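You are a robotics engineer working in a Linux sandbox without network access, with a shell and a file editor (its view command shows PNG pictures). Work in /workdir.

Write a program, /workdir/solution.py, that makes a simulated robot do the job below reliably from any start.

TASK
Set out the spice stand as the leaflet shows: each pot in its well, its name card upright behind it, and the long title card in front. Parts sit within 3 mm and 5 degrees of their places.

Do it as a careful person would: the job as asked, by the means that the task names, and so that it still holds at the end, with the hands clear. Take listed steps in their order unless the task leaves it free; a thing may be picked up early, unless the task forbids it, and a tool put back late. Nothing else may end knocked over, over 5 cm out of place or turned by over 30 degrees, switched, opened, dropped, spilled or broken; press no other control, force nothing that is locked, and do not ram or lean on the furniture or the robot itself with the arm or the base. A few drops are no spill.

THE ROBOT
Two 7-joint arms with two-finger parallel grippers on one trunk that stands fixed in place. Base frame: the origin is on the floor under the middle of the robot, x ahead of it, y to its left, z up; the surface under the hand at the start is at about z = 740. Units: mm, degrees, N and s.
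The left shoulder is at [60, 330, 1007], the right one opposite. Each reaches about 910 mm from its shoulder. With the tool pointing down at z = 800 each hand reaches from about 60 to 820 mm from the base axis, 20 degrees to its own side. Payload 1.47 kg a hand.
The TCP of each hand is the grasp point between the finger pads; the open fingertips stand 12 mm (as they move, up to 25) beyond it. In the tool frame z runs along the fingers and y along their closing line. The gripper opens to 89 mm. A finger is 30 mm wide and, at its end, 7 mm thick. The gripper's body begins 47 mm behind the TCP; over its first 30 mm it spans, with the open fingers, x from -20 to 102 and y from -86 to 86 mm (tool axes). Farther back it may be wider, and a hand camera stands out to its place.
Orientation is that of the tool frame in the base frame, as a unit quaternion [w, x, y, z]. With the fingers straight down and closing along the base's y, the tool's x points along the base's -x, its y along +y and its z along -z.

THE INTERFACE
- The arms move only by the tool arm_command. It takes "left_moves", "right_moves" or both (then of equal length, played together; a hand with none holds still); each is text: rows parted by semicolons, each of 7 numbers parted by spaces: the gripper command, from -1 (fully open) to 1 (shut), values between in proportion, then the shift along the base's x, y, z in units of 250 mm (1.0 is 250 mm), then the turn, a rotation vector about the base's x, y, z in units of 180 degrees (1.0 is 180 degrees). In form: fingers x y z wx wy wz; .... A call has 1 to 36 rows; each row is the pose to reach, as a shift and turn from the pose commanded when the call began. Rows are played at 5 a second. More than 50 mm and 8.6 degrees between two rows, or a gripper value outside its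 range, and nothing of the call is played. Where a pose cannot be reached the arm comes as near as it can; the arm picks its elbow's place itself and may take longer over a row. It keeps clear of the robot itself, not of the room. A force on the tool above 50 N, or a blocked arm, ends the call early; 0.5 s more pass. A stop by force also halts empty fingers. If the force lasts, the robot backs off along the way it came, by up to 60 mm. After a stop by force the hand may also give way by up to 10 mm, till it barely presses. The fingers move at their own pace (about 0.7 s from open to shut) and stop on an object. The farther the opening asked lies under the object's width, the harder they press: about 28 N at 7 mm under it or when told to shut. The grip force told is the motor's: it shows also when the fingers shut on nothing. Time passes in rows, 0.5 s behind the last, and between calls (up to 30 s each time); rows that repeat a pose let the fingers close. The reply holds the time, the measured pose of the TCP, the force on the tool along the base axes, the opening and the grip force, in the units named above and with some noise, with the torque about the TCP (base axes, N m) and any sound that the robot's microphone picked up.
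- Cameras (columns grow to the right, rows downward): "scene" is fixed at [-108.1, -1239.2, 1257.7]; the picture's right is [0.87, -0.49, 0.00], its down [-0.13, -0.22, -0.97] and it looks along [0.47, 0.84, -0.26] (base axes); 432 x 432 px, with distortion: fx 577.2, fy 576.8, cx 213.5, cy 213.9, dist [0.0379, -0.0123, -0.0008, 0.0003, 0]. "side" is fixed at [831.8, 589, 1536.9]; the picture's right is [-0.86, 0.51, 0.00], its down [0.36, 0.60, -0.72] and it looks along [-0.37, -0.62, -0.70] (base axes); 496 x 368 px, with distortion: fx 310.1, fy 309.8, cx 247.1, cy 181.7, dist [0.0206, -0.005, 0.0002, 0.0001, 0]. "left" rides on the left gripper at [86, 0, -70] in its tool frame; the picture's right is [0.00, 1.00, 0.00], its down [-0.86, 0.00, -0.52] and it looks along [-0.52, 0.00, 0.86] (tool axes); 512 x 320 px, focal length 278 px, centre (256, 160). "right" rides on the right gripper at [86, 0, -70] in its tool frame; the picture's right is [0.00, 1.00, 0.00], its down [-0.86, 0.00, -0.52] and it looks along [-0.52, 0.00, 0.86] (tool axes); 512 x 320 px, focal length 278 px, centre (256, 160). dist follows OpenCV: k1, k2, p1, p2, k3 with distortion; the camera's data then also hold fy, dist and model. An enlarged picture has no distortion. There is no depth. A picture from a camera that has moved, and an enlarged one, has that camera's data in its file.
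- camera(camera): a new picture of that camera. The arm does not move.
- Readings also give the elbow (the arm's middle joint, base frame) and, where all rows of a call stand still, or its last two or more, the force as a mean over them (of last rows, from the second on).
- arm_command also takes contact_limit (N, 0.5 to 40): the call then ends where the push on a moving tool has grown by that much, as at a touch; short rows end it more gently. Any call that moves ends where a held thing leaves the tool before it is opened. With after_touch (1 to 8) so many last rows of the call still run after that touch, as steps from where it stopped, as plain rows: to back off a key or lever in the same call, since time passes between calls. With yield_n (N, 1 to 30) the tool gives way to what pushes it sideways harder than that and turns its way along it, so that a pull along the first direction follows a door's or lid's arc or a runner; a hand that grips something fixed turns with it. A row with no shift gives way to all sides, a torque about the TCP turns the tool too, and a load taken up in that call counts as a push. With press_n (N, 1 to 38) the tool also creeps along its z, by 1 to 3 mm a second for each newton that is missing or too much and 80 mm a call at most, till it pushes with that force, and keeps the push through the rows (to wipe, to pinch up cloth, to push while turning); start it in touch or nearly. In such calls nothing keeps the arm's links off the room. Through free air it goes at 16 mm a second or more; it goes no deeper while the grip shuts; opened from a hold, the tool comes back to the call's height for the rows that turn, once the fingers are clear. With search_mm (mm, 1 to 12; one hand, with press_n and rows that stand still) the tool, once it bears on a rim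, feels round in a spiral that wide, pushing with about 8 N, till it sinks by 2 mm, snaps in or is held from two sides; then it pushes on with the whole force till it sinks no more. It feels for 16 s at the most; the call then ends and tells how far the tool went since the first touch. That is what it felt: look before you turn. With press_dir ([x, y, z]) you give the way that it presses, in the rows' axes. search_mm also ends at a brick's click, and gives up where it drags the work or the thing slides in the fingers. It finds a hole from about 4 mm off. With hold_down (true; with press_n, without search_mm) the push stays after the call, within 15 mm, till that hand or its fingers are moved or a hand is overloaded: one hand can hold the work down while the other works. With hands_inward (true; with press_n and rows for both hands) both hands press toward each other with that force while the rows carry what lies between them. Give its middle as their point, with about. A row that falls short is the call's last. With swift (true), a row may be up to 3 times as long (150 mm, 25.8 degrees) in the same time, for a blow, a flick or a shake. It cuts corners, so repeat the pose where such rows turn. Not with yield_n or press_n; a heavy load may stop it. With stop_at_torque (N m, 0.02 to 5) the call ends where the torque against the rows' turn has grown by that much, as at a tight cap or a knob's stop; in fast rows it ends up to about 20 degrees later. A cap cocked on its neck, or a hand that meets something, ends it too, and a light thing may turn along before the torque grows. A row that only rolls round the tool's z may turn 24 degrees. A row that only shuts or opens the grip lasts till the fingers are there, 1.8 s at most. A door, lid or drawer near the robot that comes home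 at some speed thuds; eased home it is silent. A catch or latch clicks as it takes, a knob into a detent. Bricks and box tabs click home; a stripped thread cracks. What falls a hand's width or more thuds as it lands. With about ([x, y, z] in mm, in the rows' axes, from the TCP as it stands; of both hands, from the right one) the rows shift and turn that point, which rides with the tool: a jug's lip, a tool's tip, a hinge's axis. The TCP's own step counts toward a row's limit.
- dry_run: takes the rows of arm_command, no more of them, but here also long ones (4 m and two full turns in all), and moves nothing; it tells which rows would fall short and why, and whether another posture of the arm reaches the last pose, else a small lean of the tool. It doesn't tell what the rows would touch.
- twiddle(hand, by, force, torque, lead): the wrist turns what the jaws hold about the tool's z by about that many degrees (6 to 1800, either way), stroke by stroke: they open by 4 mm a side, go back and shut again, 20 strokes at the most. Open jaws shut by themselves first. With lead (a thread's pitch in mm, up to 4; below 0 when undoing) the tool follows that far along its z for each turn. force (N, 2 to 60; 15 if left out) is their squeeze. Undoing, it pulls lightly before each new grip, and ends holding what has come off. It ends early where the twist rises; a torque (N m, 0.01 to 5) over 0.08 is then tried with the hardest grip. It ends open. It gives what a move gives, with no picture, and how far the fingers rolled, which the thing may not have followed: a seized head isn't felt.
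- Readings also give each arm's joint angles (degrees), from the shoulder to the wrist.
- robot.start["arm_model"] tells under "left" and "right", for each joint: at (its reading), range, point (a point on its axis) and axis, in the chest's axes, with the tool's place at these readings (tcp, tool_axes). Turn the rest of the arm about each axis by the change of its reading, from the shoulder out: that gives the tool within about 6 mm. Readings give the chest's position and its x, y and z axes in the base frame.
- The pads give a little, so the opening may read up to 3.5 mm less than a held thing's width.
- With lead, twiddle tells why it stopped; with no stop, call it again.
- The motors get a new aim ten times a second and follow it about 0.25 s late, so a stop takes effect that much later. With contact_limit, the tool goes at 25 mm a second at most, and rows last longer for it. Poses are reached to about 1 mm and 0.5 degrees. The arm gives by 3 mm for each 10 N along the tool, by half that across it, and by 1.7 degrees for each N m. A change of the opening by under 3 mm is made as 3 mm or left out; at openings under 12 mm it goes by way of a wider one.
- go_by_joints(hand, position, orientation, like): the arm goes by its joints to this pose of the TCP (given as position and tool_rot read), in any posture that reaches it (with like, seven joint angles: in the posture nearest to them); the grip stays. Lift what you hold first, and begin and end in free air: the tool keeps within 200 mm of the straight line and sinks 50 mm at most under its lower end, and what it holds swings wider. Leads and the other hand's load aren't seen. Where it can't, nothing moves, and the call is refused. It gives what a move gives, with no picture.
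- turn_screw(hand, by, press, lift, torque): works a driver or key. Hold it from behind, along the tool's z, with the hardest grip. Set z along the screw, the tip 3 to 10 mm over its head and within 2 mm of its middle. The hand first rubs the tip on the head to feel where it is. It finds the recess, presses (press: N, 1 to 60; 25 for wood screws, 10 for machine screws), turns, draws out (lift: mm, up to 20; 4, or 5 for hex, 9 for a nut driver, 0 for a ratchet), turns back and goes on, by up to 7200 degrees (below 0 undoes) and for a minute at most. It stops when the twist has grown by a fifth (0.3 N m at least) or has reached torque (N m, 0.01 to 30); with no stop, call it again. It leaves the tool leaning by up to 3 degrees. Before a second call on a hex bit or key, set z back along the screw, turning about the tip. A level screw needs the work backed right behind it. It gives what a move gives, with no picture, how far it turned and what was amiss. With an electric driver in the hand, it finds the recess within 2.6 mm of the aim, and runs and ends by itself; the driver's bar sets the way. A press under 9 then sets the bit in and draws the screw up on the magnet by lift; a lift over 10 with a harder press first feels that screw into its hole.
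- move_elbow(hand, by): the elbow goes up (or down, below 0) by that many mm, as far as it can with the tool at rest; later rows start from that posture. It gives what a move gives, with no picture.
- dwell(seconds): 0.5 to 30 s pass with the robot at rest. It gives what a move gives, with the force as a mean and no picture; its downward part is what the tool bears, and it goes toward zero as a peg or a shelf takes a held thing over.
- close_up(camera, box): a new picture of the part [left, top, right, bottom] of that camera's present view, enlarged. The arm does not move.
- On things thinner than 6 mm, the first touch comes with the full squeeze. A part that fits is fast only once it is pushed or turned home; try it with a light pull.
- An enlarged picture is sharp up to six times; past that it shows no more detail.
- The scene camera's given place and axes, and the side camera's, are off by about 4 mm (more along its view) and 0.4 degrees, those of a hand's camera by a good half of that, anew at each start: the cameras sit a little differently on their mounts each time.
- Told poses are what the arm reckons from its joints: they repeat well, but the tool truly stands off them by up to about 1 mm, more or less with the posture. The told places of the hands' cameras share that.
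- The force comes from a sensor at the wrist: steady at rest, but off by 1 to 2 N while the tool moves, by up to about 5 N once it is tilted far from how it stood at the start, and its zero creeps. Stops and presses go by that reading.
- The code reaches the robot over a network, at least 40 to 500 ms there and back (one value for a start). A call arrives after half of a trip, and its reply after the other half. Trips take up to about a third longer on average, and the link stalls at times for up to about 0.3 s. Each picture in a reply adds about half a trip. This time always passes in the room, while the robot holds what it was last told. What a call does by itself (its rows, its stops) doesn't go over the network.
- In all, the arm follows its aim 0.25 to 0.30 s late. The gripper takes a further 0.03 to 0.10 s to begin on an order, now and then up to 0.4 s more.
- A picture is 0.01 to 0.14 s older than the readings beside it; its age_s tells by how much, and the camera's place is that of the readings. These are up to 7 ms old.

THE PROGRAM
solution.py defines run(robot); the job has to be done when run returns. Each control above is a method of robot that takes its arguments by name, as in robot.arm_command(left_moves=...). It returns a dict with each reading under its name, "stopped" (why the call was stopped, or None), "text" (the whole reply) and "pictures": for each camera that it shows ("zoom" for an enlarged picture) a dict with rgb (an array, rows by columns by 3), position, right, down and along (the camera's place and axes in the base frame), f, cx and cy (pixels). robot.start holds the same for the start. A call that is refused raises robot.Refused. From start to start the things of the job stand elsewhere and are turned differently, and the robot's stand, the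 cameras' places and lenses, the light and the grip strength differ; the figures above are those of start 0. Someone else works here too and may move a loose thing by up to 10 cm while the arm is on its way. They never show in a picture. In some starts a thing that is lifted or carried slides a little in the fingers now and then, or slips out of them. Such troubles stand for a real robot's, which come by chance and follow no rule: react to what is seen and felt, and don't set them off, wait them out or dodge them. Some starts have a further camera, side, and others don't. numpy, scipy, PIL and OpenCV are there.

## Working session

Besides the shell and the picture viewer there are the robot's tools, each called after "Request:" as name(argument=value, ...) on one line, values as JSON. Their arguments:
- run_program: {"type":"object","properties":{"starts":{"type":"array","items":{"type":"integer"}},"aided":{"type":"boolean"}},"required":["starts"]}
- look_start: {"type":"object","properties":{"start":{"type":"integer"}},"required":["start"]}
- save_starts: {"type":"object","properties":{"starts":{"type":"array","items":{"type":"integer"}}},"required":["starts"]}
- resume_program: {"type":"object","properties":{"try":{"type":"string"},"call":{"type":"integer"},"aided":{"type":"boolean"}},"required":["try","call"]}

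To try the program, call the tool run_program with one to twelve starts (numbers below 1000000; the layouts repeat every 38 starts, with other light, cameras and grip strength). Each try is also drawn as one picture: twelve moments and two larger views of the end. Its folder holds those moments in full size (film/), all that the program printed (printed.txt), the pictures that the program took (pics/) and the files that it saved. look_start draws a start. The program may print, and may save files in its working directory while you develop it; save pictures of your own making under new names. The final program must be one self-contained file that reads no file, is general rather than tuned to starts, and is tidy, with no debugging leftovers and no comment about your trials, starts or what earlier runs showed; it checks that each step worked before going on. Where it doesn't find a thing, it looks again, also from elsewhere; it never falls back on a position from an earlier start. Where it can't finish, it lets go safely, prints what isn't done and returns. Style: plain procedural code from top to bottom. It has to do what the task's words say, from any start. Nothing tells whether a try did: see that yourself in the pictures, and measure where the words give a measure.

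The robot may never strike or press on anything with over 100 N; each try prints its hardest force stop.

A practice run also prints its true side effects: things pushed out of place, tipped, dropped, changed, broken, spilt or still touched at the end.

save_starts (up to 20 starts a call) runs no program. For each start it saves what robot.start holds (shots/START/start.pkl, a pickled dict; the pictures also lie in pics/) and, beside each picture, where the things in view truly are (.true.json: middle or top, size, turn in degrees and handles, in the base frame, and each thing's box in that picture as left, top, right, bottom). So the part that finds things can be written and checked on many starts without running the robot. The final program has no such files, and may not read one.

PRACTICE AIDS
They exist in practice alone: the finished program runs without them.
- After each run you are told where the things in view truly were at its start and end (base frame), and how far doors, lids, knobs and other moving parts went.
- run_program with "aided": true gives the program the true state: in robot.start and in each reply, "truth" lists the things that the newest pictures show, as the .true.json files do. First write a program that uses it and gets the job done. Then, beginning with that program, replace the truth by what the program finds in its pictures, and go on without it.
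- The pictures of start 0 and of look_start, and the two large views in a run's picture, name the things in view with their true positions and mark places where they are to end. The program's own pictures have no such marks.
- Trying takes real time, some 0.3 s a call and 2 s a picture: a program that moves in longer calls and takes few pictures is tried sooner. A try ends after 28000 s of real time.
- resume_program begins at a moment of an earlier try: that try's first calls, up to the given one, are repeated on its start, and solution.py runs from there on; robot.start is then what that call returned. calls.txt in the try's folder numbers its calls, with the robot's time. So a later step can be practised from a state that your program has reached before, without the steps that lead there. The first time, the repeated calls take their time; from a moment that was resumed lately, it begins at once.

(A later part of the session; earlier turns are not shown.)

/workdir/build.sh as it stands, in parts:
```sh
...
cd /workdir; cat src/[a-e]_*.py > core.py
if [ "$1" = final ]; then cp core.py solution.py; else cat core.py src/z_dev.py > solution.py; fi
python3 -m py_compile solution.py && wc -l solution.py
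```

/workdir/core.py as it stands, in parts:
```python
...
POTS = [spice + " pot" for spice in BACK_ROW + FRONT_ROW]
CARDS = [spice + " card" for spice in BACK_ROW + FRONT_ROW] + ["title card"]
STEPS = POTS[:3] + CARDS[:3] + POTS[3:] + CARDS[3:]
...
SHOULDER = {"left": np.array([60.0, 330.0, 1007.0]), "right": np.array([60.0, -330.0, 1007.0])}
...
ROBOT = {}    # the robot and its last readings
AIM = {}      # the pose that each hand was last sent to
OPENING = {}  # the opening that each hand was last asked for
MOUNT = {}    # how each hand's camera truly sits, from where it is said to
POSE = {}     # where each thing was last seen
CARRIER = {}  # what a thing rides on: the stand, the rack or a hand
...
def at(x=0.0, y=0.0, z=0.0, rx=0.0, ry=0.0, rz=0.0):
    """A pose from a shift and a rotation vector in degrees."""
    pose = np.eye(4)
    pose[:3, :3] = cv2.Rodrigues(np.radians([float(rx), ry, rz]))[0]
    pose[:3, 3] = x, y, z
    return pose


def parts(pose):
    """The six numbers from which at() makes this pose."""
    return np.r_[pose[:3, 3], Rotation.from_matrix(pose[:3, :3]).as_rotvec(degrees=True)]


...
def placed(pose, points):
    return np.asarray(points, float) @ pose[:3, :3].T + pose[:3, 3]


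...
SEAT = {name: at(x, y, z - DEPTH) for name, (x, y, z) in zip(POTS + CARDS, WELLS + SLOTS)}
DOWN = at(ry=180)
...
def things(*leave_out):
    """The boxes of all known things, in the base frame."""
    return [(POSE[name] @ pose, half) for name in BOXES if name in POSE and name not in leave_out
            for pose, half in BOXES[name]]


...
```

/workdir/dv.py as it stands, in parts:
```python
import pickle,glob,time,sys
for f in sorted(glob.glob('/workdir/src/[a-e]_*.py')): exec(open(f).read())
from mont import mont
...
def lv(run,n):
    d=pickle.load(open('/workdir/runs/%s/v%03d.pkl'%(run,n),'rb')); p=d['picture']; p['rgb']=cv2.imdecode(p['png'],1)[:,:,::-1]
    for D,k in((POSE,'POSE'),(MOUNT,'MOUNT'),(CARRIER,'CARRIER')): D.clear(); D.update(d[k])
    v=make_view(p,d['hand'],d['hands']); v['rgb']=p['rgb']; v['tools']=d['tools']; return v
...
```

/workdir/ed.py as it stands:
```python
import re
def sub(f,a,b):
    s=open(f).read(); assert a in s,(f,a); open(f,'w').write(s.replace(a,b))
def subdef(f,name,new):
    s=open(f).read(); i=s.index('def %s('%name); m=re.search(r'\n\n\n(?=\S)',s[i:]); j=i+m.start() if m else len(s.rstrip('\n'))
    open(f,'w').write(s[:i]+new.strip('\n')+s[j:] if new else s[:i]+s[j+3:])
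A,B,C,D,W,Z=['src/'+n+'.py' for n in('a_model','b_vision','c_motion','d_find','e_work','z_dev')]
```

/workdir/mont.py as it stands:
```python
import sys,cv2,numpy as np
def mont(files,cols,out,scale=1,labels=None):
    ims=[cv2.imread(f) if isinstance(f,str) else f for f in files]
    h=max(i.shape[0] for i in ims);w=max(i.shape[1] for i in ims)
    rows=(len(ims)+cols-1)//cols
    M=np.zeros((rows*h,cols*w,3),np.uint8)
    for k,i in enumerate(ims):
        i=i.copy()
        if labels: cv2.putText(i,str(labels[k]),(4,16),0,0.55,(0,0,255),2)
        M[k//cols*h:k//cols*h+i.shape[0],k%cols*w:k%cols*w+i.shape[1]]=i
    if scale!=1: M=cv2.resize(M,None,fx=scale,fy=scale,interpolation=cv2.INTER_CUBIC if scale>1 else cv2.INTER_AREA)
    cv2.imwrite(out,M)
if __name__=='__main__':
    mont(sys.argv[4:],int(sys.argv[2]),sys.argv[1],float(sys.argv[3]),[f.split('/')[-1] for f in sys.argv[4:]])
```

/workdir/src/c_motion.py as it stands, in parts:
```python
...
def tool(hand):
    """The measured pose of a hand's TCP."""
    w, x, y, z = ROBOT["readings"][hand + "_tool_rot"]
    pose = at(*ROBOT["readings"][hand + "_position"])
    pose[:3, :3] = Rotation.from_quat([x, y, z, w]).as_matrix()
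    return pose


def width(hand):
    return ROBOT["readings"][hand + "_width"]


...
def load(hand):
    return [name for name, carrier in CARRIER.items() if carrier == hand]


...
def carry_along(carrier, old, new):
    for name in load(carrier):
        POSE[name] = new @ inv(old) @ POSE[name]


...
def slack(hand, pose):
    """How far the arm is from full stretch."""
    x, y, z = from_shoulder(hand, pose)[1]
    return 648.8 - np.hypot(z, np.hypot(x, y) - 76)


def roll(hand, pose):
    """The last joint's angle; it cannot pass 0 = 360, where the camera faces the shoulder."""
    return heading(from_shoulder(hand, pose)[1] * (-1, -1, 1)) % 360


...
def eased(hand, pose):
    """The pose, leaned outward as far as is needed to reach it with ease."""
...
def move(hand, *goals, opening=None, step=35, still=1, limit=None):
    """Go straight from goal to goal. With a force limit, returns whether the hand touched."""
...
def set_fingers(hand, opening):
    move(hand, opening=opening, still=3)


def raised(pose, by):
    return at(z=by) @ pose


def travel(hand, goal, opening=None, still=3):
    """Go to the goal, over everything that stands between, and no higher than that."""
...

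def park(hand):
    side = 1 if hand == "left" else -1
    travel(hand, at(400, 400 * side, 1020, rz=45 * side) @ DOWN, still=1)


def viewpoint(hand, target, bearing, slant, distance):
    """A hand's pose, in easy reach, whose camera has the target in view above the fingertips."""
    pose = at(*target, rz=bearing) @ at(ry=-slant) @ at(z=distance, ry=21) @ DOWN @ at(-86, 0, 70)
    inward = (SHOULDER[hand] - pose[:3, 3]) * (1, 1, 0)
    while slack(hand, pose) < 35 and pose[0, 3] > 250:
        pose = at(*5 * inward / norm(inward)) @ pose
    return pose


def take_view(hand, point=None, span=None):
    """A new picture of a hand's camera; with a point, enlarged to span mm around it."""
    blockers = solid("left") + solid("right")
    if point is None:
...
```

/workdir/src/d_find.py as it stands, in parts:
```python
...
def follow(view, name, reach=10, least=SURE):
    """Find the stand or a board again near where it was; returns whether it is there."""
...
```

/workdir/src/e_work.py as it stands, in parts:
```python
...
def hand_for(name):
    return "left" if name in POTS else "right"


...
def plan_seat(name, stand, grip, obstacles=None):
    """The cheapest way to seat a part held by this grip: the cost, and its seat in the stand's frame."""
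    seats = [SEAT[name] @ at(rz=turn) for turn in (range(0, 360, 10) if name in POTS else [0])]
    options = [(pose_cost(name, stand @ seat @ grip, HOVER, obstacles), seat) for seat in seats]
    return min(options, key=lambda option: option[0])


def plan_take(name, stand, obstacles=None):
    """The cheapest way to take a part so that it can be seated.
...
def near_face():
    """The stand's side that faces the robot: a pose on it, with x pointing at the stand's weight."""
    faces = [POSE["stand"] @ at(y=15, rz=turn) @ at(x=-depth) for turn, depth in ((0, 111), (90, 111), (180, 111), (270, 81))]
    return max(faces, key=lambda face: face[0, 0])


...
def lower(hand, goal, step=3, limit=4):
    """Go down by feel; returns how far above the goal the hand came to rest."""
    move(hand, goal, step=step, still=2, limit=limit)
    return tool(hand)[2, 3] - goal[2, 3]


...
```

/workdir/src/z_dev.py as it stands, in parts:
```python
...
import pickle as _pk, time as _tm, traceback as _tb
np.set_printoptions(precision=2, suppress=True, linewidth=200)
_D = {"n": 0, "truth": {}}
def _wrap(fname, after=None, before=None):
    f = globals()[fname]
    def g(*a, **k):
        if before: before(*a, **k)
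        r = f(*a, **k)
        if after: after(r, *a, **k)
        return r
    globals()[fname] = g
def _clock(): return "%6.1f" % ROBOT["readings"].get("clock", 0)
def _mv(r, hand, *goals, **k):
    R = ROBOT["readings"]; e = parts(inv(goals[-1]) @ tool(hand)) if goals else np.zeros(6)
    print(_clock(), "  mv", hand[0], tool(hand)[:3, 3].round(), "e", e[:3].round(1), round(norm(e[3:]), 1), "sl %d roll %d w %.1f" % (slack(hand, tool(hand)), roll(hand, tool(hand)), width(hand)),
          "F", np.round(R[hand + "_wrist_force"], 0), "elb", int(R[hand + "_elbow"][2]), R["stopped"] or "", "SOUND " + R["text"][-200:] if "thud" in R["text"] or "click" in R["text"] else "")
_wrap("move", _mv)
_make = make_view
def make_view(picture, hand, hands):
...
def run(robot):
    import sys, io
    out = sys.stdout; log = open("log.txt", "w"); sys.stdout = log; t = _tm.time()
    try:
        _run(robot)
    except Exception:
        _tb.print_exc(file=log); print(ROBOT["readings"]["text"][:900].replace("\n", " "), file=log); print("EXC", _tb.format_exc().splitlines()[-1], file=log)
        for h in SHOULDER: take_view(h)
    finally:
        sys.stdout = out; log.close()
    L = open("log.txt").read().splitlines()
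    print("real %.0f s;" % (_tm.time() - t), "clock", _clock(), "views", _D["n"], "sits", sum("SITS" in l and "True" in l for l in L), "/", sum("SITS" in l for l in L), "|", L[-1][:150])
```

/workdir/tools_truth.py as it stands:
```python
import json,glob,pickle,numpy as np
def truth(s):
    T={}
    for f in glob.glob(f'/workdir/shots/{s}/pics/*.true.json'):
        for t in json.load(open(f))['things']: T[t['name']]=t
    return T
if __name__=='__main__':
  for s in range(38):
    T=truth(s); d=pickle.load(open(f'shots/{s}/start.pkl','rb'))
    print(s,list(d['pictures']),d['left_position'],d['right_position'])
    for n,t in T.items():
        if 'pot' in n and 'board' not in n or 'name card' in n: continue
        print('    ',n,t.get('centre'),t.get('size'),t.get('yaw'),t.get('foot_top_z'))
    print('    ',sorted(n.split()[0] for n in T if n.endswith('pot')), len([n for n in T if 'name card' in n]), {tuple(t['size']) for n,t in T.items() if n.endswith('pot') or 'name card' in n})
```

```bash
cd /workdir && cat > solution.py <<'E'
import numpy as np
def run(robot):
    seen={}
    for c in ("left","right","scene"):
        r=robot.camera(camera=c)
        for t in r["truth"]["things"] if isinstance(r["truth"],dict) else r["truth"]:
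            seen[t["name"]]=t
    for n,t in seen.items():
        if "card" in n or "stand" in n: print({k:v for k,v in t.items() if k not in("box","size")})
E
tail -3 runs/014_start20/calls.txt | cut -c1-200; cat kin.py | head -60
```

```text
283 511.5 s close_up
284 511.7 s camera
285 511.8 s camera
from lib0 import *
from tools_truth import truth
SH={'left':np.array([60,330,1007.]),'right':np.array([60,-330,1007.])}
def slack(h,p,z):
    d=np.array(p)-247*z-SH[h]; al=d@z; pe=np.linalg.norm(d-al*z)-76
    return 648.8-np.hypot(al,pe)
def best_card(h,p,yaw,out=0):
    Q=Rz(yaw); b=(-1e9,0)
    for a in range(-50,51,5):
      for o in {out,-out}:
        z=Q@Rx(o)@Ry(a)@[0,0,-1.]
        s=slack(h,p,z)
        if s>8 : 
            if b[0]<8 or abs(a)<abs(b[1]): b=(s,a)
        elif s>b[0]: b=(s,a)
    return b
def best_pot(h,p):
    d=np.array(p)-SH[h]; d[2]=0; d/=np.linalg.norm(d)
    for a in range(0,60,2):
        z=d*np.sin(np.radians(a))+[0,0,-np.cos(np.radians(a))]
        if slack(h,p,z)>8: return a
    return 99
if __name__=='__main__':
  N=['salt','pepper','sumac','paprika','turmeric','oregano']
  for s in range(38):
    T=truth(s); c=np.array(T['spice stand']['centre']); c[2]=0; yaw=T['spice stand']['yaw']; Q=Rz(yaw)
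    W=[c+Q@[x,y,z] for y,z in [(40,824),(-46,798)] for x in (-74,0,74)]
    SL=[c+Q@[x,y,z] for y,z in [(80,865),(-6,840)] for x in (-74,0,74)]+[c+Q@[0,-88,810]]
    f=lambda b:('%d'%abs(b[1]) if b[0]>8 else 'X%d'%b[0])
    print(s,'potpick',max(best_pot('left',np.array(T[n+' pot']['centre'])+[0,0,22]) for n in N),'potplace',max(best_pot('left',w) for w in W),
      '| cardpick',' '.join(f(best_card('right',np.array(T[n+' name card']['centre'])+[0,0,40],T[n+' name card']['yaw'])) for n in ['turmeric','pepper','paprika','oregano']),
      '| placeR',' '.join(f(best_card('right',p,yaw)) for p in SL),'| placeL',' '.join(f(best_card('left',p,yaw)) for p in SL[:3]))
```

Request:
resume_program(try="014_start20", call=283, aided=true)

```text
start 20: the program ran to its end; ended at 512 s after 3 calls; force stops 0; side effects: none; picture: runs/015_start20/film.png
truly, at the start (base frame, mm): spice stand middle [686.0, 74.0, 768.0], turned 87.0 degrees; paprika pot middle [666.0, 278.0, 771.0], turned -84.0 degrees; paprika name card middle [766.0, -290.0, 785.0], turned -83.0 degrees; turmeric pot middle [577.0, 351.0, 771.0], turned -84.0 degrees; turmeric name card middle [748.0, -147.0, 785.0], turned -83.0 degrees; oregano pot middle [745.0, 287.0, 771.0], turned -84.0 degrees; oregano name card middle [668.0, -157.0, 785.0], turned -83.0 degrees; salt pot middle [664.0, 347.0, 771.0], turned -151.0 degrees; salt name card middle [686.0, -300.0, 785.0], turned -83.0 degrees; pepper pot middle [586.0, 269.0, 771.0], turned -84.0 degrees; pepper name card middle [757.0, -218.0, 785.0], turned -83.0 degrees; sumac pot middle [736.0, 368.0, 771.0], turned -84.0 degrees; sumac name card middle [677.0, -229.0, 785.0], turned -83.0 degrees; long title card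 middle [598.0, -239.0, 771.0], turned -83.0 degrees; blue lead middle [606.0, -610.0, 743.0]; grey pot board middle [661.0, 319.0, 746.0], turned -84.0 degrees
truly, at the end (base frame, mm): spice stand middle [569.0, 79.0, 768.0], turned 86.0 degrees; paprika pot middle [607.0, 3.0, 776.0], turned -108.0 degrees; paprika name card middle [568.0, 6.0, 790.0], turned 86.0 degrees; turmeric pot middle [612.0, 77.0, 776.0], turned -108.0 degrees; turmeric name card middle [570.0, 79.0, 790.0], turned 86.0 degrees; oregano pot middle [617.0, 150.0, 776.0], turned -98.0 degrees; oregano name card middle [581.0, 153.0, 790.0], turned 86.0 degrees; salt pot middle [523.0, 9.0, 802.0], turned 175.0 degrees; salt name card middle [484.0, 11.0, 816.0], turned 86.0 degrees; pepper pot middle [526.0, 82.0, 802.0], turned -108.0 degrees; pepper name card middle [485.0, 85.0, 816.0], turned 86.0 degrees; sumac pot middle [532.0, 156.0, 802.0], turned -108.0 degrees; sumac name card middle [493.0, 158.0, 816.0], turned 87.0 degrees; long title card middle [656.0, 73.0, 765.0], turned 86.0 degrees; spice stand leaflet middle [934.0, 65.0, 873.0], turned -90.0 degrees; grey pot board middle [661.0, 319.0, 746.0], turned -84.0 degrees
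{'name': 'spice stand', 'centre': [569.0, 79.0, 768.0], 'yaw': 86.0, 'tilt': 0, 'foot_top_z': [740.0, 796.0]}
{'name': 'paprika name card', 'centre': [568.0, 6.0, 790.0], 'yaw': 86.0, 'tilt': 0, 'foot_top_z': [757.0, 823.0]}
{'name': 'turmeric name card', 'centre': [570.0, 79.0, 790.0], 'yaw': 86.0, 'tilt': 6, 'foot_top_z': [757.0, 823.0]}
{'name': 'oregano name card', 'centre': [581.0, 153.0, 790.0], 'yaw': 86.0, 'tilt': 6, 'foot_top_z': [757.0, 823.0]}
{'name': 'salt name card', 'centre': [484.0, 11.0, 816.0], 'yaw': 86.0, 'tilt': 0, 'foot_top_z': [783.0, 849.0]}
{'name': 'pepper name card', 'centre': [485.0, 85.0, 816.0], 'yaw': 86.0, 'tilt': 6, 'foot_top_z': [783.0, 849.0]}
{'name': 'sumac name card', 'centre': [493.0, 158.0, 816.0], 'yaw': 87.0, 'tilt': 0, 'foot_top_z': [783.0, 849.0]}
{'name': 'long title card', 'centre': [656.0, 73.0, 765.0], 'yaw': 86.0, 'tilt': 0, 'foot_top_z': [746.0, 784.0]}
{'name': 'spice stand leaflet', 'centre': [934.0, 65.0, 873.0], 'yaw': -90.0, 'tilt': 0, 'foot_top_z': [740.0, 1005.0]}
```

```bash
cd /workdir && python3 - <<'E'
import pickle,numpy as np
for s in (0,1,9):
    d=pickle.load(open(f'shots/{s}/start.pkl','rb'))
    print(d['left_joint angles'],d['right_joint angles'])
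    if s==0:
      for h in ('left','right'):
        m=d['arm_model'][h]
        print(h,{k:v for k,v in m.items() if k!='joints'})
        for j in m.get('joints',[]): print('   ',j)
E
cut -c1-150 runs/014_start1/calls.txt | sed -n 1,12p; grep -n "PART\|mv r" runs/014_start1/log.txt | cut -c1-110 | sed -n 1,30p
```

```text
[39.6, -14.1, -13.5, 113.5, -3.3, 80.2, -152.9] [-51.9, -15.1, 8.4, 111.7, 2.2, 83.2, 136.0]
left {'at': [39.63, -14.06, -13.54, 113.53, -3.27, 80.19, -152.94], 'range': [[-175.0, 175.0], [-116.0, 118.0], [-175.0, 175.0], [-3.0, 181.0], [-175.0, 175.0], [-95.0, 178.0], [-175.0, 175.0]], 'point': [[60.0, 330.0, 0.0], [60.0, 330.0, 0.0], [5.2, 375.4, 284.2], [51.2, 353.3, 296.6], [365.5, 197.8, 314.4], [365.5, 197.8, 314.4], [433.2, 163.2, 217.4]], 'axis': [[0.0, 0.0, -1.0], [0.6378, 0.7702, 0.0], [0.1871, -0.1549, -0.97], [0.4451, 0.8937, -0.0569], [-0.8776, 0.448, 0.1707], [0.4546, 0.8907, -0.0007], [0.0007, 0.0005, 1.0]], 'slides': [False, False, False, False, False, False, False], 'tcp': [433.1, 163.2, 67.6], 'tool_axes': [[-1.0, -0.0005, 0.0007], [-0.0005, 1.0, -0.0005], [-0.0007, -0.0005, -1.0]]}
right {'at': [-51.87, -15.12, 8.42, 111.73, 2.21, 83.22, 136.01], 'range': [[-175.0, 175.0], [-116.0, 118.0], [-175.0, 175.0], [-3.0, 181.0], [-175.0, 175.0], [-95.0, 178.0], [-175.0, 175.0]], 'point': [[60.0, -330.0, 0.0], [60.0, -330.0, 0.0], [12.8, -269.9, 282.9], [49.8, -304.6, 296.4], [303.1, -545.0, 333.0], [303.1, -545.0, 333.0], [357.8, -597.8, 236.0]], 'axis': [[0.0, 0.0, 1.0], [0.7866, 0.6174, 0.0], [-0.161, 0.2052, 0.9654], [0.6908, 0.722, -0.0382], [0.7144, -0.6898, -0.1178], [0.6946, 0.7194, 0.0001], [0.0002, -0.0001, -1.0]], 'slides': [False, False, False, False, False, False, False], 'tcp': [357.9, -597.8, 86.2], 'tool_axes': [[-1.0, 0.0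, -0.0002], [0.0, 1.0, -0.0001], [0.0002, -0.0001, -1.0]]}
[-50.1, -14.8, 1.4, 124.8, 0.4, 69.9, 131.1] [-38.8, -14.9, 1.2, 111.2, 0.3, 83.7, 142.3]
[27.6, -2.8, 3.6, 114.6, 0.1, 68.3, -149.0] [77.7, -37.0, -42.5, 116.8, -24.0, 92.0, -139.4]
1 6.7 s arm_command
2 9.6 s arm_command
3 16.4 s arm_command
4 19.3 s arm_command
5 22.8 s arm_command
6 23.0 s camera
7 28.8 s arm_command
8 29.0 s camera
9 35.2 s arm_command
10 35.4 s camera
11 42.5 s arm_command
12 44.2 s arm_command
2:  19.3   mv r [ 400. -400. 1020.] e [ 0.2 -0.1 -0.3] 0.3 sl 273 roll 326 w 88.8 F [ 0. -0. -0.] elb 1286  
15:  51.3   mv r [ 564.   75. 1025.] e [0.2 0.3 0.1] 0.3 sl 62 roll 320 w 88.8 F [0. 0. 0.] elb 1243  
17:  56.7   mv r [616.  32. 930.] e [-0.4 -0.2 -0.5] 0.3 sl 36 roll 247 w 88.8 F [0. 0. 0.] elb 1185  
18:  63.2   mv r [616.  32. 929.] e [ 0.2  0.4 -0. ] 0.2 sl 37 roll 62 w 88.8 F [0. 0. 0.] elb 1168  
23:  72.6   mv r [ 568. -164. 1025.] e [-0.   0.7  0.1] 0.4 sl 164 roll 326 w 88.8 F [1. 0. 0.] elb 1296  
26:  79.5   mv r [639.  39. 844.] e [-0.2  0.4  0. ] 0.1 sl 32 roll 327 w 43.6 F [ 0.  0. -0.] elb 1144  
28:  85.1   mv r [639.  38. 784.] e [ 0.2 -0.2  0.1] 0.1 sl 38 roll 327 w 43.6 F [0. 0. 0.] elb 1126  
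30:  86.7   mv r [639.  38. 785.] e [0. 0. 0.] 0.0 sl 38 roll 326 w 37.2 F [1. 0. 1.] elb 1126  
31:  92.4   mv r [536.  38. 785.] e [-2.1 -1.5 -0.4] 0.6 sl 122 roll 321 w 37.2 F [ 4. -1. -0.] elb 1204  
32:  94.3   mv r [536.  38. 785.] e [0. 0. 0.] 0.0 sl 123 roll 321 w 43.9 F [0. 0. 0.] elb 1203  
33:  96.5   mv r [535.  40. 845.] e [-0.5  0.6 -0.1] 0.3 sl 115 roll 321 w 43.9 F [0. 0. 0.] elb 1224  
35:  96.5 PART salt pot
36: 100.5   mv r [ 400. -400. 1020.] e [-0.1 -0.4  0.1] 0.1 sl 273 roll 326 w 43.9 F [ 0.  0. -0.] elb 1281  
58: 125.8 PART pepper pot
82: 151.5 PART sumac pot
106: 179.8 PART salt card
108: 187.1   mv r [ 690. -295.  885.] e [ 0.  -1.1  0.2] 0.2 sl 68 roll 277 w 13.9 F [ 0.  0. -0.] elb 1176  
110: 188.6   mv r [ 691. -295.  855.] e [-0.2  0.1 -0.1] 0.2 sl 71 roll 278 w 13.9 F [1. 0. 0.] elb 1167  
111: 191.3   mv r [ 691. -295.  815.] e [ 0.5 -0.3 -0. ] 0.2 sl 74 roll 280 w 13.9 F [ 0.  0. -0.] elb 1151  
113: 192.8   mv r [ 691. -295.  815.] e [0. 0. 0.] 0.0 sl 74 roll 280 w 2.4 F [0. 0. 0.] elb 1152  
114: 194.3   mv r [ 691. -295.  830.] e [-0.1  0.2  0.1] 0.1 sl 73 roll 279 w 2.4 F [ 0.  0. -0.] elb 1157  
115: 196.0   mv r [ 691. -294.  894.] e [0.5 0.  0.5] 0.1 sl 66 roll 276 w 2.4 F [ 0.  0. -0.] elb 1177  
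116: 200.3   mv r [663. 140. 893.] e [-0.8  0.   0.2] 0.2 sl 33 roll 241 w 2.4 F [ 0.  0. -0.] elb 1131  
117: 201.8   mv r [662. 140. 890.] e [ 0.4 -0.3 -0.3] 0.2 sl 33 roll 241 w 2.4 F [ 0.  0. -0.] elb 1129  
122: 204.1   mv r [662. 141. 866.] e [-0.1  0.1  0.3] 0.2 sl 36 roll 242 w 2.4 F [ 0.  0. -0.] elb 1122  
123: 206.8   mv r [662. 141. 847.] e [0.3 0.3 0.4] 0.1 sl 36 roll 243 w 2.4 F [ 0.  0. -0.] elb 1116  
125: 208.3   mv r [662. 141. 847.] e [0. 0. 0.] 0.0 sl 36 roll 243 w 12.8 F [ 1.  0. -0.] elb 1116  
126: 209.7   mv r [662. 140. 875.] e [-0.5 -0.1 -0.3] 0.2 sl 36 roll 242 w 12.8 F [ 1.  0. -1.] elb 1127  
127: 211.6   mv r [662. 141. 915.] e [-0.1  0.   0.1] 0.1 sl 30 roll 240 w 12.8 F [ 0.  0. -0.] elb 1137  
131: 211.6 PART pepper card
```

```bash
cd /workdir && cat > exp.py <<'E'
"""python3 exp.py RUN VIEW tail.py : solution.py = core + saved state + tail"""
import sys,pickle,glob,numpy as np
run,n,tail=sys.argv[1:4]
d=pickle.load(open('runs/%s/v%03d.pkl'%(run,int(n)),'rb'))
s=''.join(open(f).read() for f in sorted(glob.glob('src/[a-e]_*.py')))
if 'dev' in sys.argv: s+=open('src/z_dev.py').read()
s+='\nnp.set_printoptions(precision=2, suppress=True, linewidth=200)\ndef restore(robot):\n    ROBOT.update(robot=robot, readings=robot.start, drawn=np.zeros(2))\n'
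s+='    POSE.update({k:np.array(v) for k,v in %r.items()})\n'%{k:v.tolist() for k,v in d['POSE'].items()}
s+='    MOUNT.update({k:np.array(v) for k,v in %r.items()})\n    CARRIER.update(%r)\n'%({k:v.tolist() for k,v in d['MOUNT'].items()},d['CARRIER'])
s+='''    for h in SHOULDER:
        AIM[h]=tool(h); OPENING[h]=width(h) if not load(h) else 30 if h=="left" else 0
def TR(name,r=None):
    t=(r or ROBOT["readings"]).get("truth",[]); t=t["things"] if isinstance(t,dict) else t
    name={"title card":"long title card","stand":"spice stand"}.get(name,name.replace(" card"," name card"))
    return next((x for x in t if x["name"]==name),{})
'''
open('solution.py','w').write(s+open(tail).read())
E
cat > x1.py <<'E'
def run(robot):
    restore(robot)
    rng=np.random.default_rng(0)
    name="pepper card"; h="right"
    POSE[name]=POSE["stand"]@SEAT[name]
    _,turn,grip=plan_take(name,POSE["stand"],things(name))
    G=POSE[name]@grip
    travel(h,eased(h,raised(G,70)),14)
    v=take_view(h); follow(v,"stand"); S=POSE["stand"]@SEAT[name]
    print("grip",parts(grip),"truth",TR(name), TR(name,robot.camera(camera="right")))
    move(h,opening=20,still=2)
    lower(h,S@grip,5,6)
    F=lambda: np.array(ROBOT["readings"]["right_wrist_force"])@S[:3,:3]
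    for dy in (0,-0.5,0.5,-1,1):
      for dz in (1.0,0.3,-0.5):
        out=[]
        for k in range(2):
            move(h,S@grip,opening=14,step=3,still=2)
            set_fingers(h,0)
            move(h,S@at(0,0,2)@grip,S@at(0,dy,2)@grip,S@at(0,dy,dz)@grip,step=1,still=3)
            f=F(); e=parts(inv(S)@tool(h)@inv(grip))
            set_fingers(h,13)
            move(h,still=3)
            t=TR(name)
            out.append("tilt %s c %s F %s e %s"%(t.get("tilt"),placed(inv(S),t["centre"])[1].round(1) if t else None,f.round(1),e[1:4].round(1)))
        print(dy,dz," | ".join(out))
E
python3 exp.py 014_start20 64 x1.py; grep -n "title card" runs/014_start20/log.txt | tail -4 | cut -c1-150
```

```text
389: 511.4   fit v64 title card d [ 0.1  0.  -1.4  0.2  0.1  0. ] q 0.97
390: 511.4 SITS title card False [ 0.1  0.  -1.4  0.2  0.1  0. ]
402:<run_path>.Trouble: the title card does not sit right
404:EXC <run_path>.Trouble: the title card does not sit right
```

Request:
resume_program(try="014_start20", call=283, aided=true)

```text
start 20: the program crashed; ended at 515 s after 1 calls; force stops 0; side effects: none; picture: runs/016_start20/film.png
truly, at the start (base frame, mm): spice stand middle [686.0, 74.0, 768.0], turned 87.0 degrees; paprika pot middle [666.0, 278.0, 771.0], turned -84.0 degrees; paprika name card middle [766.0, -290.0, 785.0], turned -83.0 degrees; turmeric pot middle [577.0, 351.0, 771.0], turned -84.0 degrees; turmeric name card middle [748.0, -147.0, 785.0], turned -83.0 degrees; oregano pot middle [745.0, 287.0, 771.0], turned -84.0 degrees; oregano name card middle [668.0, -157.0, 785.0], turned -83.0 degrees; salt pot middle [664.0, 347.0, 771.0], turned -151.0 degrees; salt name card middle [686.0, -300.0, 785.0], turned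 -83.0 degrees; pepper pot middle [586.0, 269.0, 771.0], turned -84.0 degrees; pepper name card middle [757.0, -218.0, 785.0], turned -83.0 degrees; sumac pot middle [736.0, 368.0, 771.0], turned -84.0 degrees; sumac name card middle [677.0, -229.0, 785.0], turned -83.0 degrees; long title card middle [598.0, -239.0, 771.0], turned -83.0 degrees; blue lead middle [606.0, -610.0, 743.0]; grey pot board middle [661.0, 319.0, 746.0], turned -84.0 degrees
truly, at the end (base frame, mm): spice stand middle [569.0, 79.0, 768.0], turned 86.0 degrees; paprika pot middle [607.0, 3.0, 776.0], turned -108.0 degrees; paprika name card middle [568.0, 6.0, 790.0], turned 86.0 degrees; turmeric pot middle [612.0, 77.0, 776.0], turned -108.0 degrees; turmeric name card middle [570.0, 79.0, 790.0], turned 86.0 degrees; oregano pot middle [617.0, 150.0, 776.0], turned -98.0 degrees; oregano name card middle [581.0, 153.0, 790.0], turned 86.0 degrees; salt pot middle [523.0, 9.0, 802.0], turned 175.0 degrees; salt name card middle [484.0, 11.0, 816.0], turned 86.0 degrees; pepper pot middle [526.0, 82.0, 802.0], turned -108.0 degrees; pepper name card middle [485.0, 85.0, 816.0], turned 86.0 degrees; sumac pot middle [532.0, 156.0, 802.0], turned -108.0 degrees; sumac name card middle [493.0, 158.0, 816.0], turned 87.0 degrees; long title card middle [656.0, 73.0, 765.0], turned 86.0 degrees; grey pot board middle [661.0, 319.0, 746.0], turned -84.0 degrees; grey card board middle [677.0, -229.0, 752.0], turned -83.0 degrees
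Traceback (most recent call last):
  File "solution.py", line 1017, in run
    travel(h,eased(h,raised(G,70)),14)
    ~~~~~~^^^^^^^^^^^^^^^^^^^^^^^^^^^^
  File "solution.py", line 492, in travel
    move(hand, last, opening=opening, step=25 if load(hand) else 40, still=still if last[2, 3] < goal[2, 3] + 1 else 0)
    ~~~~^^^^^^^^^^^^^^^^^^^^^^^^^^^^^^^^^^^^^^^^^^^^^^^^^^^^^^^^^^^^^^^^^^^^^^^^^^^^^^^^^^^^^^^^^^^^^^^^^^^^^^^^^^^^^^^
  File "solution.py", line 466, in move
    raise Trouble("the %s arm was stopped: %s" % (hand, stopped or "it fell short"))
<run_path>.Trouble: the right arm was stopped: it fell short
```

```bash
cd /workdir && cat > e2.py <<'E'
from ed import *
subdef(C,'park','''
def park(hand):
    """Put a hand out of the way, with its arm's joints unwound."""
    side = 1 if hand == "left" else -1
    goal = at(560, 480 * side, 1020, rz=75 * side) @ DOWN
    natural = np.array([-17, 12, 0, 88, 0, 80, (roll(hand, goal) - 180) * side])
    if norm((AIM[hand] - goal)[:3, 3]) < 5:
        return
    if AIM[hand][2, 3] < 950:
        move(hand, eased(hand, raised(AIM[hand], 955 - AIM[hand][2, 3])), step=20, still=0)
    x, y, z, w = Rotation.from_matrix(goal[:3, :3]).as_quat().tolist()
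    before = tool(hand)
    ROBOT["readings"] = ROBOT["robot"].go_by_joints(hand=hand, position=goal[:3, 3].tolist(),
                                                    orientation=[w, x, y, z], like=natural.tolist())
    carry_along(hand, before, tool(hand))
    AIM[hand] = goal if norm((tool(hand) - goal)[:3, 3]) < 5 else tool(hand)
''')
sub(Z,'''"elb", int(R[hand + "_elbow"][2]),''','''"j", np.round(R[hand + "_joint angles"][:3]).astype(int),''')
sub(Z,'''_make = make_view''','''_wrap("park", lambda r, h: print(_clock(), "  park", h, tool(h)[:3, 3].round(), np.round(ROBOT["readings"][h + "_joint angles"]), ROBOT["readings"]["stopped"] or ""))
_make = make_view''')
sub('x1.py','''    POSE[name]=POSE["stand"]''','''    for a in ("left","right"):
        print(a,robot.start[a+"_joint angles"]); park(a); print(ROBOT["readings"]["text"][-500:], ROBOT["readings"][a+"_joint angles"],ROBOT["readings"]["clock"])
    POSE[name]=POSE["stand"]''')
E
python3 e2.py; python3 exp.py 014_start20 64 x1.py
```

```text
(no output)
```

Request:
resume_program(try="014_start20", call=283, aided=true)

```text
start 20: the program ran to its end; ended at 765 s after 158 calls; force stops 0; side effects: none; picture: runs/017_start20/film.png
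truly, at the start (base frame, mm): spice stand middle [686.0, 74.0, 768.0], turned 87.0 degrees; paprika pot middle [666.0, 278.0, 771.0], turned -84.0 degrees; paprika name card middle [766.0, -290.0, 785.0], turned -83.0 degrees; turmeric pot middle [577.0, 351.0, 771.0], turned -84.0 degrees; turmeric name card middle [748.0, -147.0, 785.0], turned -83.0 degrees; oregano pot middle [745.0, 287.0, 771.0], turned -84.0 degrees; oregano name card middle [668.0, -157.0, 785.0], turned -83.0 degrees; salt pot middle [664.0, 347.0, 771.0], turned -151.0 degrees; salt name card middle [686.0, -300.0, 785.0], turned -83.0 degrees; pepper pot middle [586.0, 269.0, 771.0], turned -84.0 degrees; pepper name card middle [757.0, -218.0, 785.0], turned -83.0 degrees; sumac pot middle [736.0, 368.0, 771.0], turned -84.0 degrees; sumac name card middle [677.0, -229.0, 785.0], turned -83.0 degrees; long title card middle [598.0, -239.0, 771.0], turned -83.0 degrees; blue lead middle [606.0, -610.0, 743.0]; grey pot board middle [661.0, 319.0, 746.0], turned -84.0 degrees
truly, at the end (base frame, mm): spice stand middle [569.0, 79.0, 768.0], turned 86.0 degrees; paprika pot middle [607.0, 3.0, 776.0], turned -108.0 degrees; paprika name card middle [568.0, 6.0, 790.0], turned 86.0 degrees; turmeric pot middle [612.0, 77.0, 776.0], turned -108.0 degrees; turmeric name card middle [570.0, 79.0, 790.0], turned 86.0 degrees; oregano pot middle [617.0, 150.0, 776.0], turned -98.0 degrees; oregano name card middle [581.0, 153.0, 790.0], turned 86.0 degrees; salt pot middle [523.0, 9.0, 802.0], turned 175.0 degrees; salt name card middle [484.0, 11.0, 816.0], turned 86.0 degrees; pepper pot middle [526.0, 82.0, 802.0], turned -108.0 degrees; pepper name card middle [488.0, 85.0, 816.0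], turned 86.0 degrees; sumac pot middle [532.0, 156.0, 802.0], turned -108.0 degrees; sumac name card middle [493.0, 158.0, 816.0], turned 87.0 degrees; long title card middle [656.0, 73.0, 765.0], turned 86.0 degrees; grey pot board middle [661.0, 319.0, 746.0], turned -84.0 degrees; grey card board middle [677.0, -229.0, 752.0], turned -83.0 degrees
3, 73.8, -121.3]
left_elbow: [151.9, 357.9, 1289.1]
right_position: [559.5, -480.5, 1020.5]
right_tool_rot: [-0.001, 0.608, 0.794, 0.002]
right_wrist_force: [-0.1, -0.2, 0.1]
right_ft_torque: [0.04, 0.0, 0.0]
right_width: 12.8
right_grasp_force: 0.1
right_joint angles: [-20.8, 8.5, 4.3, 97.8, -0.5, 73.7, -121.6]
right_elbow: [149.9, -359.9, 1288.9]
chest position: [-0.2, 0.1, 1007.0]
chest axes: [[1.0, -0.0003, 0.0], [0.0003, 1.0, 0.0], [0.0, 0.0, 1.0]] [-20.8, 8.5, 4.3, 97.8, -0.5, 73.7, -121.6] 517.9
grip [   0.   -0.   65. -180.    0.    0.] truth {'name': 'pepper name card', 'centre': [485.0, 85.0, 816.0], 'size': [50.0, 2.0, 66.0], 'yaw': 86.0, 'tilt': 6, 'foot_top_z': [783.0, 849.0]} {'name': 'pepper name card', 'centre': [485.0, 85.0, 816.0], 'size': [50.0, 2.0, 66.0], 'yaw': 86.0, 'tilt': 6, 'foot_top_z': [783.0, 849.0]}
0 1.0 tilt 0 c -0.5 F [-0.2 -0.2 -0.1] e [0.1 1.4 0.1] | tilt 0 c 0.5 F [-0.1 -0.1  0. ] e [-0.3  0.7 -0.4]
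0 0.3 tilt 4 c 2.6 F [ 0.  -0.2  0.1] e [0.2 0.8 0.1] | tilt 5 c 2.5 F [-0.   0.5 -0.4] e [-0.1  0.5 -0.2]
0 -0.5 tilt 5 c 2.5 F [-0.2 -0.2  2. ] e [-0.3  0.3 -0.2] | tilt 0 c 0.5 F [0.8 0.1 0.3] e [ 0.3 -0.4  0.3]
-0.5 1.0 tilt 0 c 0.5 F [-0.1  0.4 -0.3] e [-0.3  1.6  0.1] | tilt 0 c 0.5 F [-0.   0.1 -0.3] e [-0.1  1.3 -0.2]
-0.5 0.3 tilt 4 c 2.5 F [0.2 0.5 0.1] e [-0.5  0.5 -0. ] | tilt 4 c 2.5 F [-0.1 -0.  -0.4] e [-0.1  0.  -0. ]
-0.5 -0.5 tilt 0 c -0.5 F [-0.1  0.2  0.3] e [-0.4  0.1 -0. ] | tilt 0 c -0.5 F [-0.2  0.2  1.1] e [-0.2  0.2 -0. ]
0.5 1.0 tilt 0 c 0.5 F [-0.1 -0.3 -0.3] e [0.7 0.9 0.1] | tilt 0 c 0.6 F [-0.2 -0.1 -0.3] e [ 0.1  1.1 -0.1]
0.5 0.3 tilt 3 c 1.7 F [-0.2 -0.1 -0.3] e [-0.2  0.3 -0.1] | tilt 0 c 0.7 F [-0.2 -0.3  0.9] e [ 0.1  0.5 -0.1]
0.5 -0.5 tilt 0 c 0.7 F [-0.7 -0.   2.3] e [0.3 0.2 0. ] | tilt 3 c -1.4 F [-0.5 -0.   0.7] e [ 0.1 -0.2 -0.1]
-1 1.0 tilt 0 c -0.4 F [0.3 2.6 0.6] e [-0.7  1.4  0.2] | tilt 0 c -0.3 F [-1.7  2.   0.3] e [-0.5  1.2  0.3]
-1 0.3 tilt 4 c 2.7 F [-0.7  1.4  0.5] e [-0.2  0.6  0. ] | tilt 4 c 2.7 F [-0.2  2.1 -0.1] e [-0.4  0.   0.2]
-1 -0.5 tilt 0 c -0.3 F [-1.6  2.5  1.3] e [-0.6  0.   0.1] | tilt 4 c 1.7 F [-2.2  2.8  1.5] e [-0.5  0.1  0.1]
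1 1.0 tilt 5 c -1.4 F [-0.1 -0.2  0. ] e [ 0.8  0.6 -0.2] | tilt 5 c -1.4 F [ 0.  -0.1 -0.1] e [ 0.8  0.5 -0.2]
1 0.3 tilt 0 c 0.6 F [ 0.1 -0.2 -0.2] e [0.8 0.8 0.2] | tilt 4 c -1.4 F [-0.1 -0.  -0.3] e [ 0.5  0.2 -0.3]
1 -0.5 tilt 0 c 0.6 F [ 0.3 -2.2  1.1] e [ 1.  -0.1 -0. ] | tilt 0 c 0.6 F [ 0.1 -0.1 -0.3] e [ 0.7 -0.4  0.1]
```

```bash
cd /workdir && cat > x1.py <<'E'
def run(robot):
    restore(robot)
    rng=np.random.default_rng(0)
    name="pepper card"; h="right"
    for a in ("left","right"): park(a)
    POSE[name]=POSE["stand"]@SEAT[name]
    _,turn,grip=plan_take(name,POSE["stand"],things(name))
    G=POSE[name]@grip
    travel(h,eased(h,raised(G,70)),14)
    v=take_view(h); follow(v,"stand"); S=POSE["stand"]@SEAT[name]
    move(h,opening=20,still=2)
    lower(h,S@grip,5,6)
    T=lambda: TR(name).get("tilt")
    for mode,dz in (("drop",1.5),("drop",2.5),("drop",4),("cage4",0.3),("cage3",0.3),("cage5",0.3),("to4",1.5),("to3",0.3)):
        out=[]
        for k in range(14):
            dy=rng.uniform(-.6,.6)
            move(h,S@grip,opening=14,step=3,still=1)
            set_fingers(h,0)
            move(h,S@at(0,0,2)@grip,S@at(0,dy,dz)@grip,step=2,still=2)
            if mode=="drop":
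                set_fingers(h,13); a=T(); robot.dwell(seconds=2); move(h,still=1); out.append("%s>%s"%(a,T()))
            else:
                if "cage" in mode: set_fingers(h,13)
                a=T(); move(h,opening=float(mode[-1]),still=8); b=T(); w=width(h)
                set_fingers(h,13); move(h,still=8)
                out.append("%s>%s(%.1f)>%s"%(a,b,w,T()))
        print(mode,dz," ".join(out))
E
python3 exp.py 014_start20 64 x1.py
```

```text
(no output)
```

Request:
resume_program(try="014_start20", call=283, aided=true)

```text
start 20: the program ran to its end; ended at 1659 s after 721 calls; force stops 0; side effects: none; picture: runs/018_start20/film.png
truly, at the start (base frame, mm): spice stand middle [686.0, 74.0, 768.0], turned 87.0 degrees; paprika pot middle [666.0, 278.0, 771.0], turned -84.0 degrees; paprika name card middle [766.0, -290.0, 785.0], turned -83.0 degrees; turmeric pot middle [577.0, 351.0, 771.0], turned -84.0 degrees; turmeric name card middle [748.0, -147.0, 785.0], turned -83.0 degrees; oregano pot middle [745.0, 287.0, 771.0], turned -84.0 degrees; oregano name card middle [668.0, -157.0, 785.0], turned -83.0 degrees; salt pot middle [664.0, 347.0, 771.0], turned -151.0 degrees; salt name card middle [686.0, -300.0, 785.0], turned -83.0 degrees; pepper pot middle [586.0, 269.0, 771.0], turned -84.0 degrees; pepper name card middle [757.0, -218.0, 785.0], turned -83.0 degrees; sumac pot middle [736.0, 368.0, 771.0], turned -84.0 degrees; sumac name card middle [677.0, -229.0, 785.0], turned -83.0 degrees; long title card middle [598.0, -239.0, 771.0], turned -83.0 degrees; blue lead middle [606.0, -610.0, 743.0]; grey pot board middle [661.0, 319.0, 746.0], turned -84.0 degrees
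truly, at the end (base frame, mm): spice stand middle [569.0, 79.0, 768.0], turned 86.0 degrees; paprika pot middle [607.0, 3.0, 776.0], turned -108.0 degrees; paprika name card middle [568.0, 6.0, 790.0], turned 86.0 degrees; turmeric pot middle [612.0, 77.0, 776.0], turned -108.0 degrees; turmeric name card middle [570.0, 79.0, 790.0], turned 86.0 degrees; oregano pot middle [617.0, 150.0, 776.0], turned -98.0 degrees; oregano name card middle [581.0, 153.0, 790.0], turned 86.0 degrees; salt pot middle [523.0, 9.0, 802.0], turned 175.0 degrees; salt name card middle [484.0, 11.0, 816.0], turned 86.0 degrees; pepper pot middle [526.0, 82.0, 802.0], turned -108.0 degrees; pepper name card middle [489.0, 86.0, 816.0], turned 86.0 degrees; sumac pot middle [532.0, 156.0, 802.0], turned -108.0 degrees; sumac name card middle [493.0, 158.0, 816.0], turned 87.0 degrees; long title card middle [656.0, 73.0, 765.0], turned 86.0 degrees; grey pot board middle [661.0, 319.0, 746.0], turned -84.0 degrees; grey card board middle [677.0, -229.0, 752.0], turned -83.0 degrees
drop 1.5 0>0 0>0 4>4 0>0 0>0 4>4 0>0 0>0 0>0 0>0 0>0 4>4 0>0 4>4
drop 2.5 5>5 0>0 5>5 5>5 0>0 2>2 0>0 0>0 0>0 0>0 0>0 0>0 5>5 0>0
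drop 4 3>3 5>5 0>0 5>5 4>4 4>4 0>0 4>4 3>3 0>0 0>0 0>0 0>0 0>0
cage4 0.3 0>0(4.1)>0 0>0(4.1)>0 0>0(4.1)>0 3>0(4.1)>0 0>0(4.1)>0 0>0(4.1)>0 0>0(4.1)>0 5>0(4.1)>0 2>0(4.1)>0 0>0(4.1)>0 5>0(4.1)>0 5>0(4.1)>0 0>0(4.1)>0 0>0(4.1)>0
cage3 0.3 0>0(4.1)>0 0>0(4.1)>0 0>0(4.1)>0 5>0(4.1)>0 0>0(4.1)>0 0>0(4.1)>0 0>0(4.1)>0 4>0(4.1)>0 5>0(4.1)>0 5>0(4.1)>0 2>0(4.1)>0 0>0(4.1)>0 2>0(4.1)>0 0>0(4.1)>0
cage5 0.3 5>0(4.1)>0 5>0(4.1)>0 5>0(4.1)>0 5>0(4.1)>0 0>0(4.1)>0 5>0(4.1)>0 5>0(4.1)>0 0>0(6.0)>0 0>0(4.1)>0 5>0(4.1)>0 0>0(4.1)>0 0>0(4.1)>0 0>0(4.1)>0 5>0(4.1)>0
to4 1.5 0>0(2.4)>5 0>0(2.4)>0 0>0(2.4)>2 0>0(2.4)>0 0>0(2.4)>5 0>0(2.4)>0 0>0(2.4)>0 0>0(2.4)>5 0>0(2.4)>0 0>0(2.4)>0 0>0(2.4)>4 0>0(2.4)>3 0>1(2.4)>3 0>0(2.4)>0
to3 0.3 0>0(2.4)>0 0>0(2.4)>0 0>0(2.4)>4 0>0(2.4)>0 0>0(2.4)>3 0>0(2.4)>0 0>1(2.4)>2 0>0(2.4)>0 0>0(2.4)>0 0>0(2.4)>0 0>0(2.4)>0 0>0(2.4)>5 0>0(2.4)>0 0>0(2.4)>0
```

```bash
cd /workdir && cat > t6.py <<'E'
from dv import *
from tools_truth import truth
def setup(s):
    T=truth(s); POSE.clear(); CARRIER.clear()
    g=lambda n,z: at(T[n]['centre'][0],T[n]['centre'][1],z,rz=T[n]['yaw'])
    POSE['stand']=g('spice stand',740)
    for n in POTS: POSE[n]=g(n,752)
    for n in CARDS: POSE[n]=g('long title card' if n=='title card' else n.replace(' card',' name card'),752); CARRIER[n]='rack'
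    POSE['rack']=POSE['title card']@at(0,80,-12)
    c=np.mean([POSE[n][:3,3] for n in POTS],0); POSE['pot board']=g('grey pot board',740) if 'grey pot board' in T else at(c[0],c[1],740,rz=T['paprika pot']['yaw'])
    return T
if __name__=='__main__':
  for s in range(38):
    setup(s); st=POSE['stand']; inward=-near_face()[:3,0]; row=[]
    for d in (0,45,75,105):
        S=at(*d*inward)@st; worst=[]
        for n in STEPS:
            c,turn,grip=plan_take(n,S); _,seat=plan_seat(n,S,grip); h=hand_for(n)
            P=S@seat@grip
            worst.append((min(slack(h,P),slack(h,raised(P,20))),n[:4]+n[-4],int(np.degrees(np.arccos(-P[2,2])))))
        row.append('%4d %s %2d'%min(worst))
    print(s,parts(st)[[0,1,5]].round(),' | '.join(row))
E
python3 t6.py
```

```text
0 [627.   5. -86.]   22 saltc 39 |   33 saltc 19 |   39 saltc 10 |   40 saltc  0
1 [682.  75. -91.]  -46 saltc 40 |   -5 saltc 40 |   20 saltc 40 |   31 paprc  5
2 [615. 116. -89.]   -9 saltc 40 |   29 saltc 40 |   33 paprc  5 |   34 saltc 20
3 [665. -48. -87.]   -4 suma  14 |   21 suma  14 |   36 suma  14 |   35 suma  10
4 [670. -42. -90.]   -5 suma  14 |   26 suma  14 |   34 suma  14 |   36 suma  10
5 [685.  27. -91.]  -30 saltc 40 |   11 saltc 40 |   30 saltc 35 |   29 paprc  5
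6 [652.  60. -84.]  -25 saltc 39 |   16 saltc 39 |   29 saltc 29 |   37 saltc 19
7 [692. -36. -86.]  -25 saltc 39 |   10 suma  14 |   28 suma  14 |   33 suma  14
8 [641.  73. -92.]   -6 saltc 39 |   29 peppc 19 |   39 saltc 29 |   39 saltc 19
9 [619. -91. -87.]    5 suma  14 |   27 suma  14 |   38 suma  14 |   36 suma  10
10 [674. -38. -95.]   -1 suma  15 |   28 suma  15 |   34 suma  10 |   34 suma   5
11 [596. -98. -93.]   14 suma  15 |   40 suma  15 |   40 suma  10 |   44 suma   5
12 [655. -37. -85.]    5 suma  14 |   33 suma  14 |   36 suma  10 |   35 suma   4
13 [616.  22. -90.]   33 saltc 39 |   37 saltc 19 |   37 saltc 10 |   48 saltc  4
14 [653. -77. -94.]   -9 suma  14 |   22 suma  14 |   34 pepp   5 |   33 suma  10
15 [646. -35. -95.]   14 suma  15 |   33 suma  10 |   36 suma   5 |   36 saltc  0
16 [600.  78. -88.]   20 saltc 39 |   31 saltc 25 |   31 saltc 14 |   41 saltc 10
17 [686. -15.   4.]  -13 oreg  14 |   19 oreg  14 |   34 suma   4 |   38 oreg  10
18 [619.  10. -97.]   29 saltc 29 |   43 saltc 20 |   39 saltc 10 |   46 saltc  5
19 [609. 111. -94.]    7 saltc 39 |   34 saltc 34 |   33 saltc 25 |   41 saltc 19
20 [686.  74.  87.]   -6 titlc 40 |   21 turmc  4 |   30 turmc  0 |   35 oregc 10
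21 [667.  71. -87.]  -38 saltc 39 |    3 saltc 39 |   30 saltc 39 |   30 saltc 25
22 [626. 109. -88.]  -17 saltc 39 |   22 saltc 39 |   33 peppc 14 |   36 paprc  0
23 [670. -40. -89.]   -2 suma  15 |   25 suma  15 |   33 suma  15 |   35 suma  10
24 [616.   3. -92.]   34 suma  10 |   35 saltc 14 |   33 saltc  4 |   42 saltc  0
25 [677. -25. -92.]   -3 saltc 39 |   25 peppc 14 |   28 paprc 10 |   34 suma   4
26 [629.  68. -90.]    2 saltc 39 |   34 saltc 34 |   38 paprc  0 |   38 saltc 14
27 [631.  12. -97.]   32 peppc 20 |   32 saltc 20 |   42 saltc 15 |   35 saltc  5
28 [666.  56. -86.]  -32 saltc 39 |    9 saltc 39 |   29 saltc 34 |   38 saltc 25
29 [640.  19. -87.]    7 saltc 39 |   34 suma   4 |   32 saltc 14 |   46 saltc 10
30 [666. -27. -97.]    8 suma  15 |   35 pepp   5 |   34 suma  10 |   42 saltc 10
31 [685. -76. -92.]  -33 suma  14 |    1 suma  14 |   19 suma  14 |   35 suma  14
32 [646. 117. -93.]  -29 saltc 40 |    8 saltc 40 |   33 saltc 40 |   35 saltc 29
33 [669.  69. -91.]  -31 saltc 40 |    8 saltc 40 |   31 peppc 20 |   28 paprc  0
34 [595.  58. -94.]   36 saltc 34 |   38 saltc 19 |   47 saltc 14 |   38 saltc  4
35 [618.  67. -85.]    3 saltc 39 |   37 saltc 34 |   35 saltc 19 |   36 saltc 10
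36 [692. -81. -92.]  -42 suma  14 |   -5 suma  14 |   11 suma  14 |   33 suma  14
37 [660. -32. -96.]   10 suma  14 |   34 pepp   4 |   38 saltc 14 |   36 saltc  4
```

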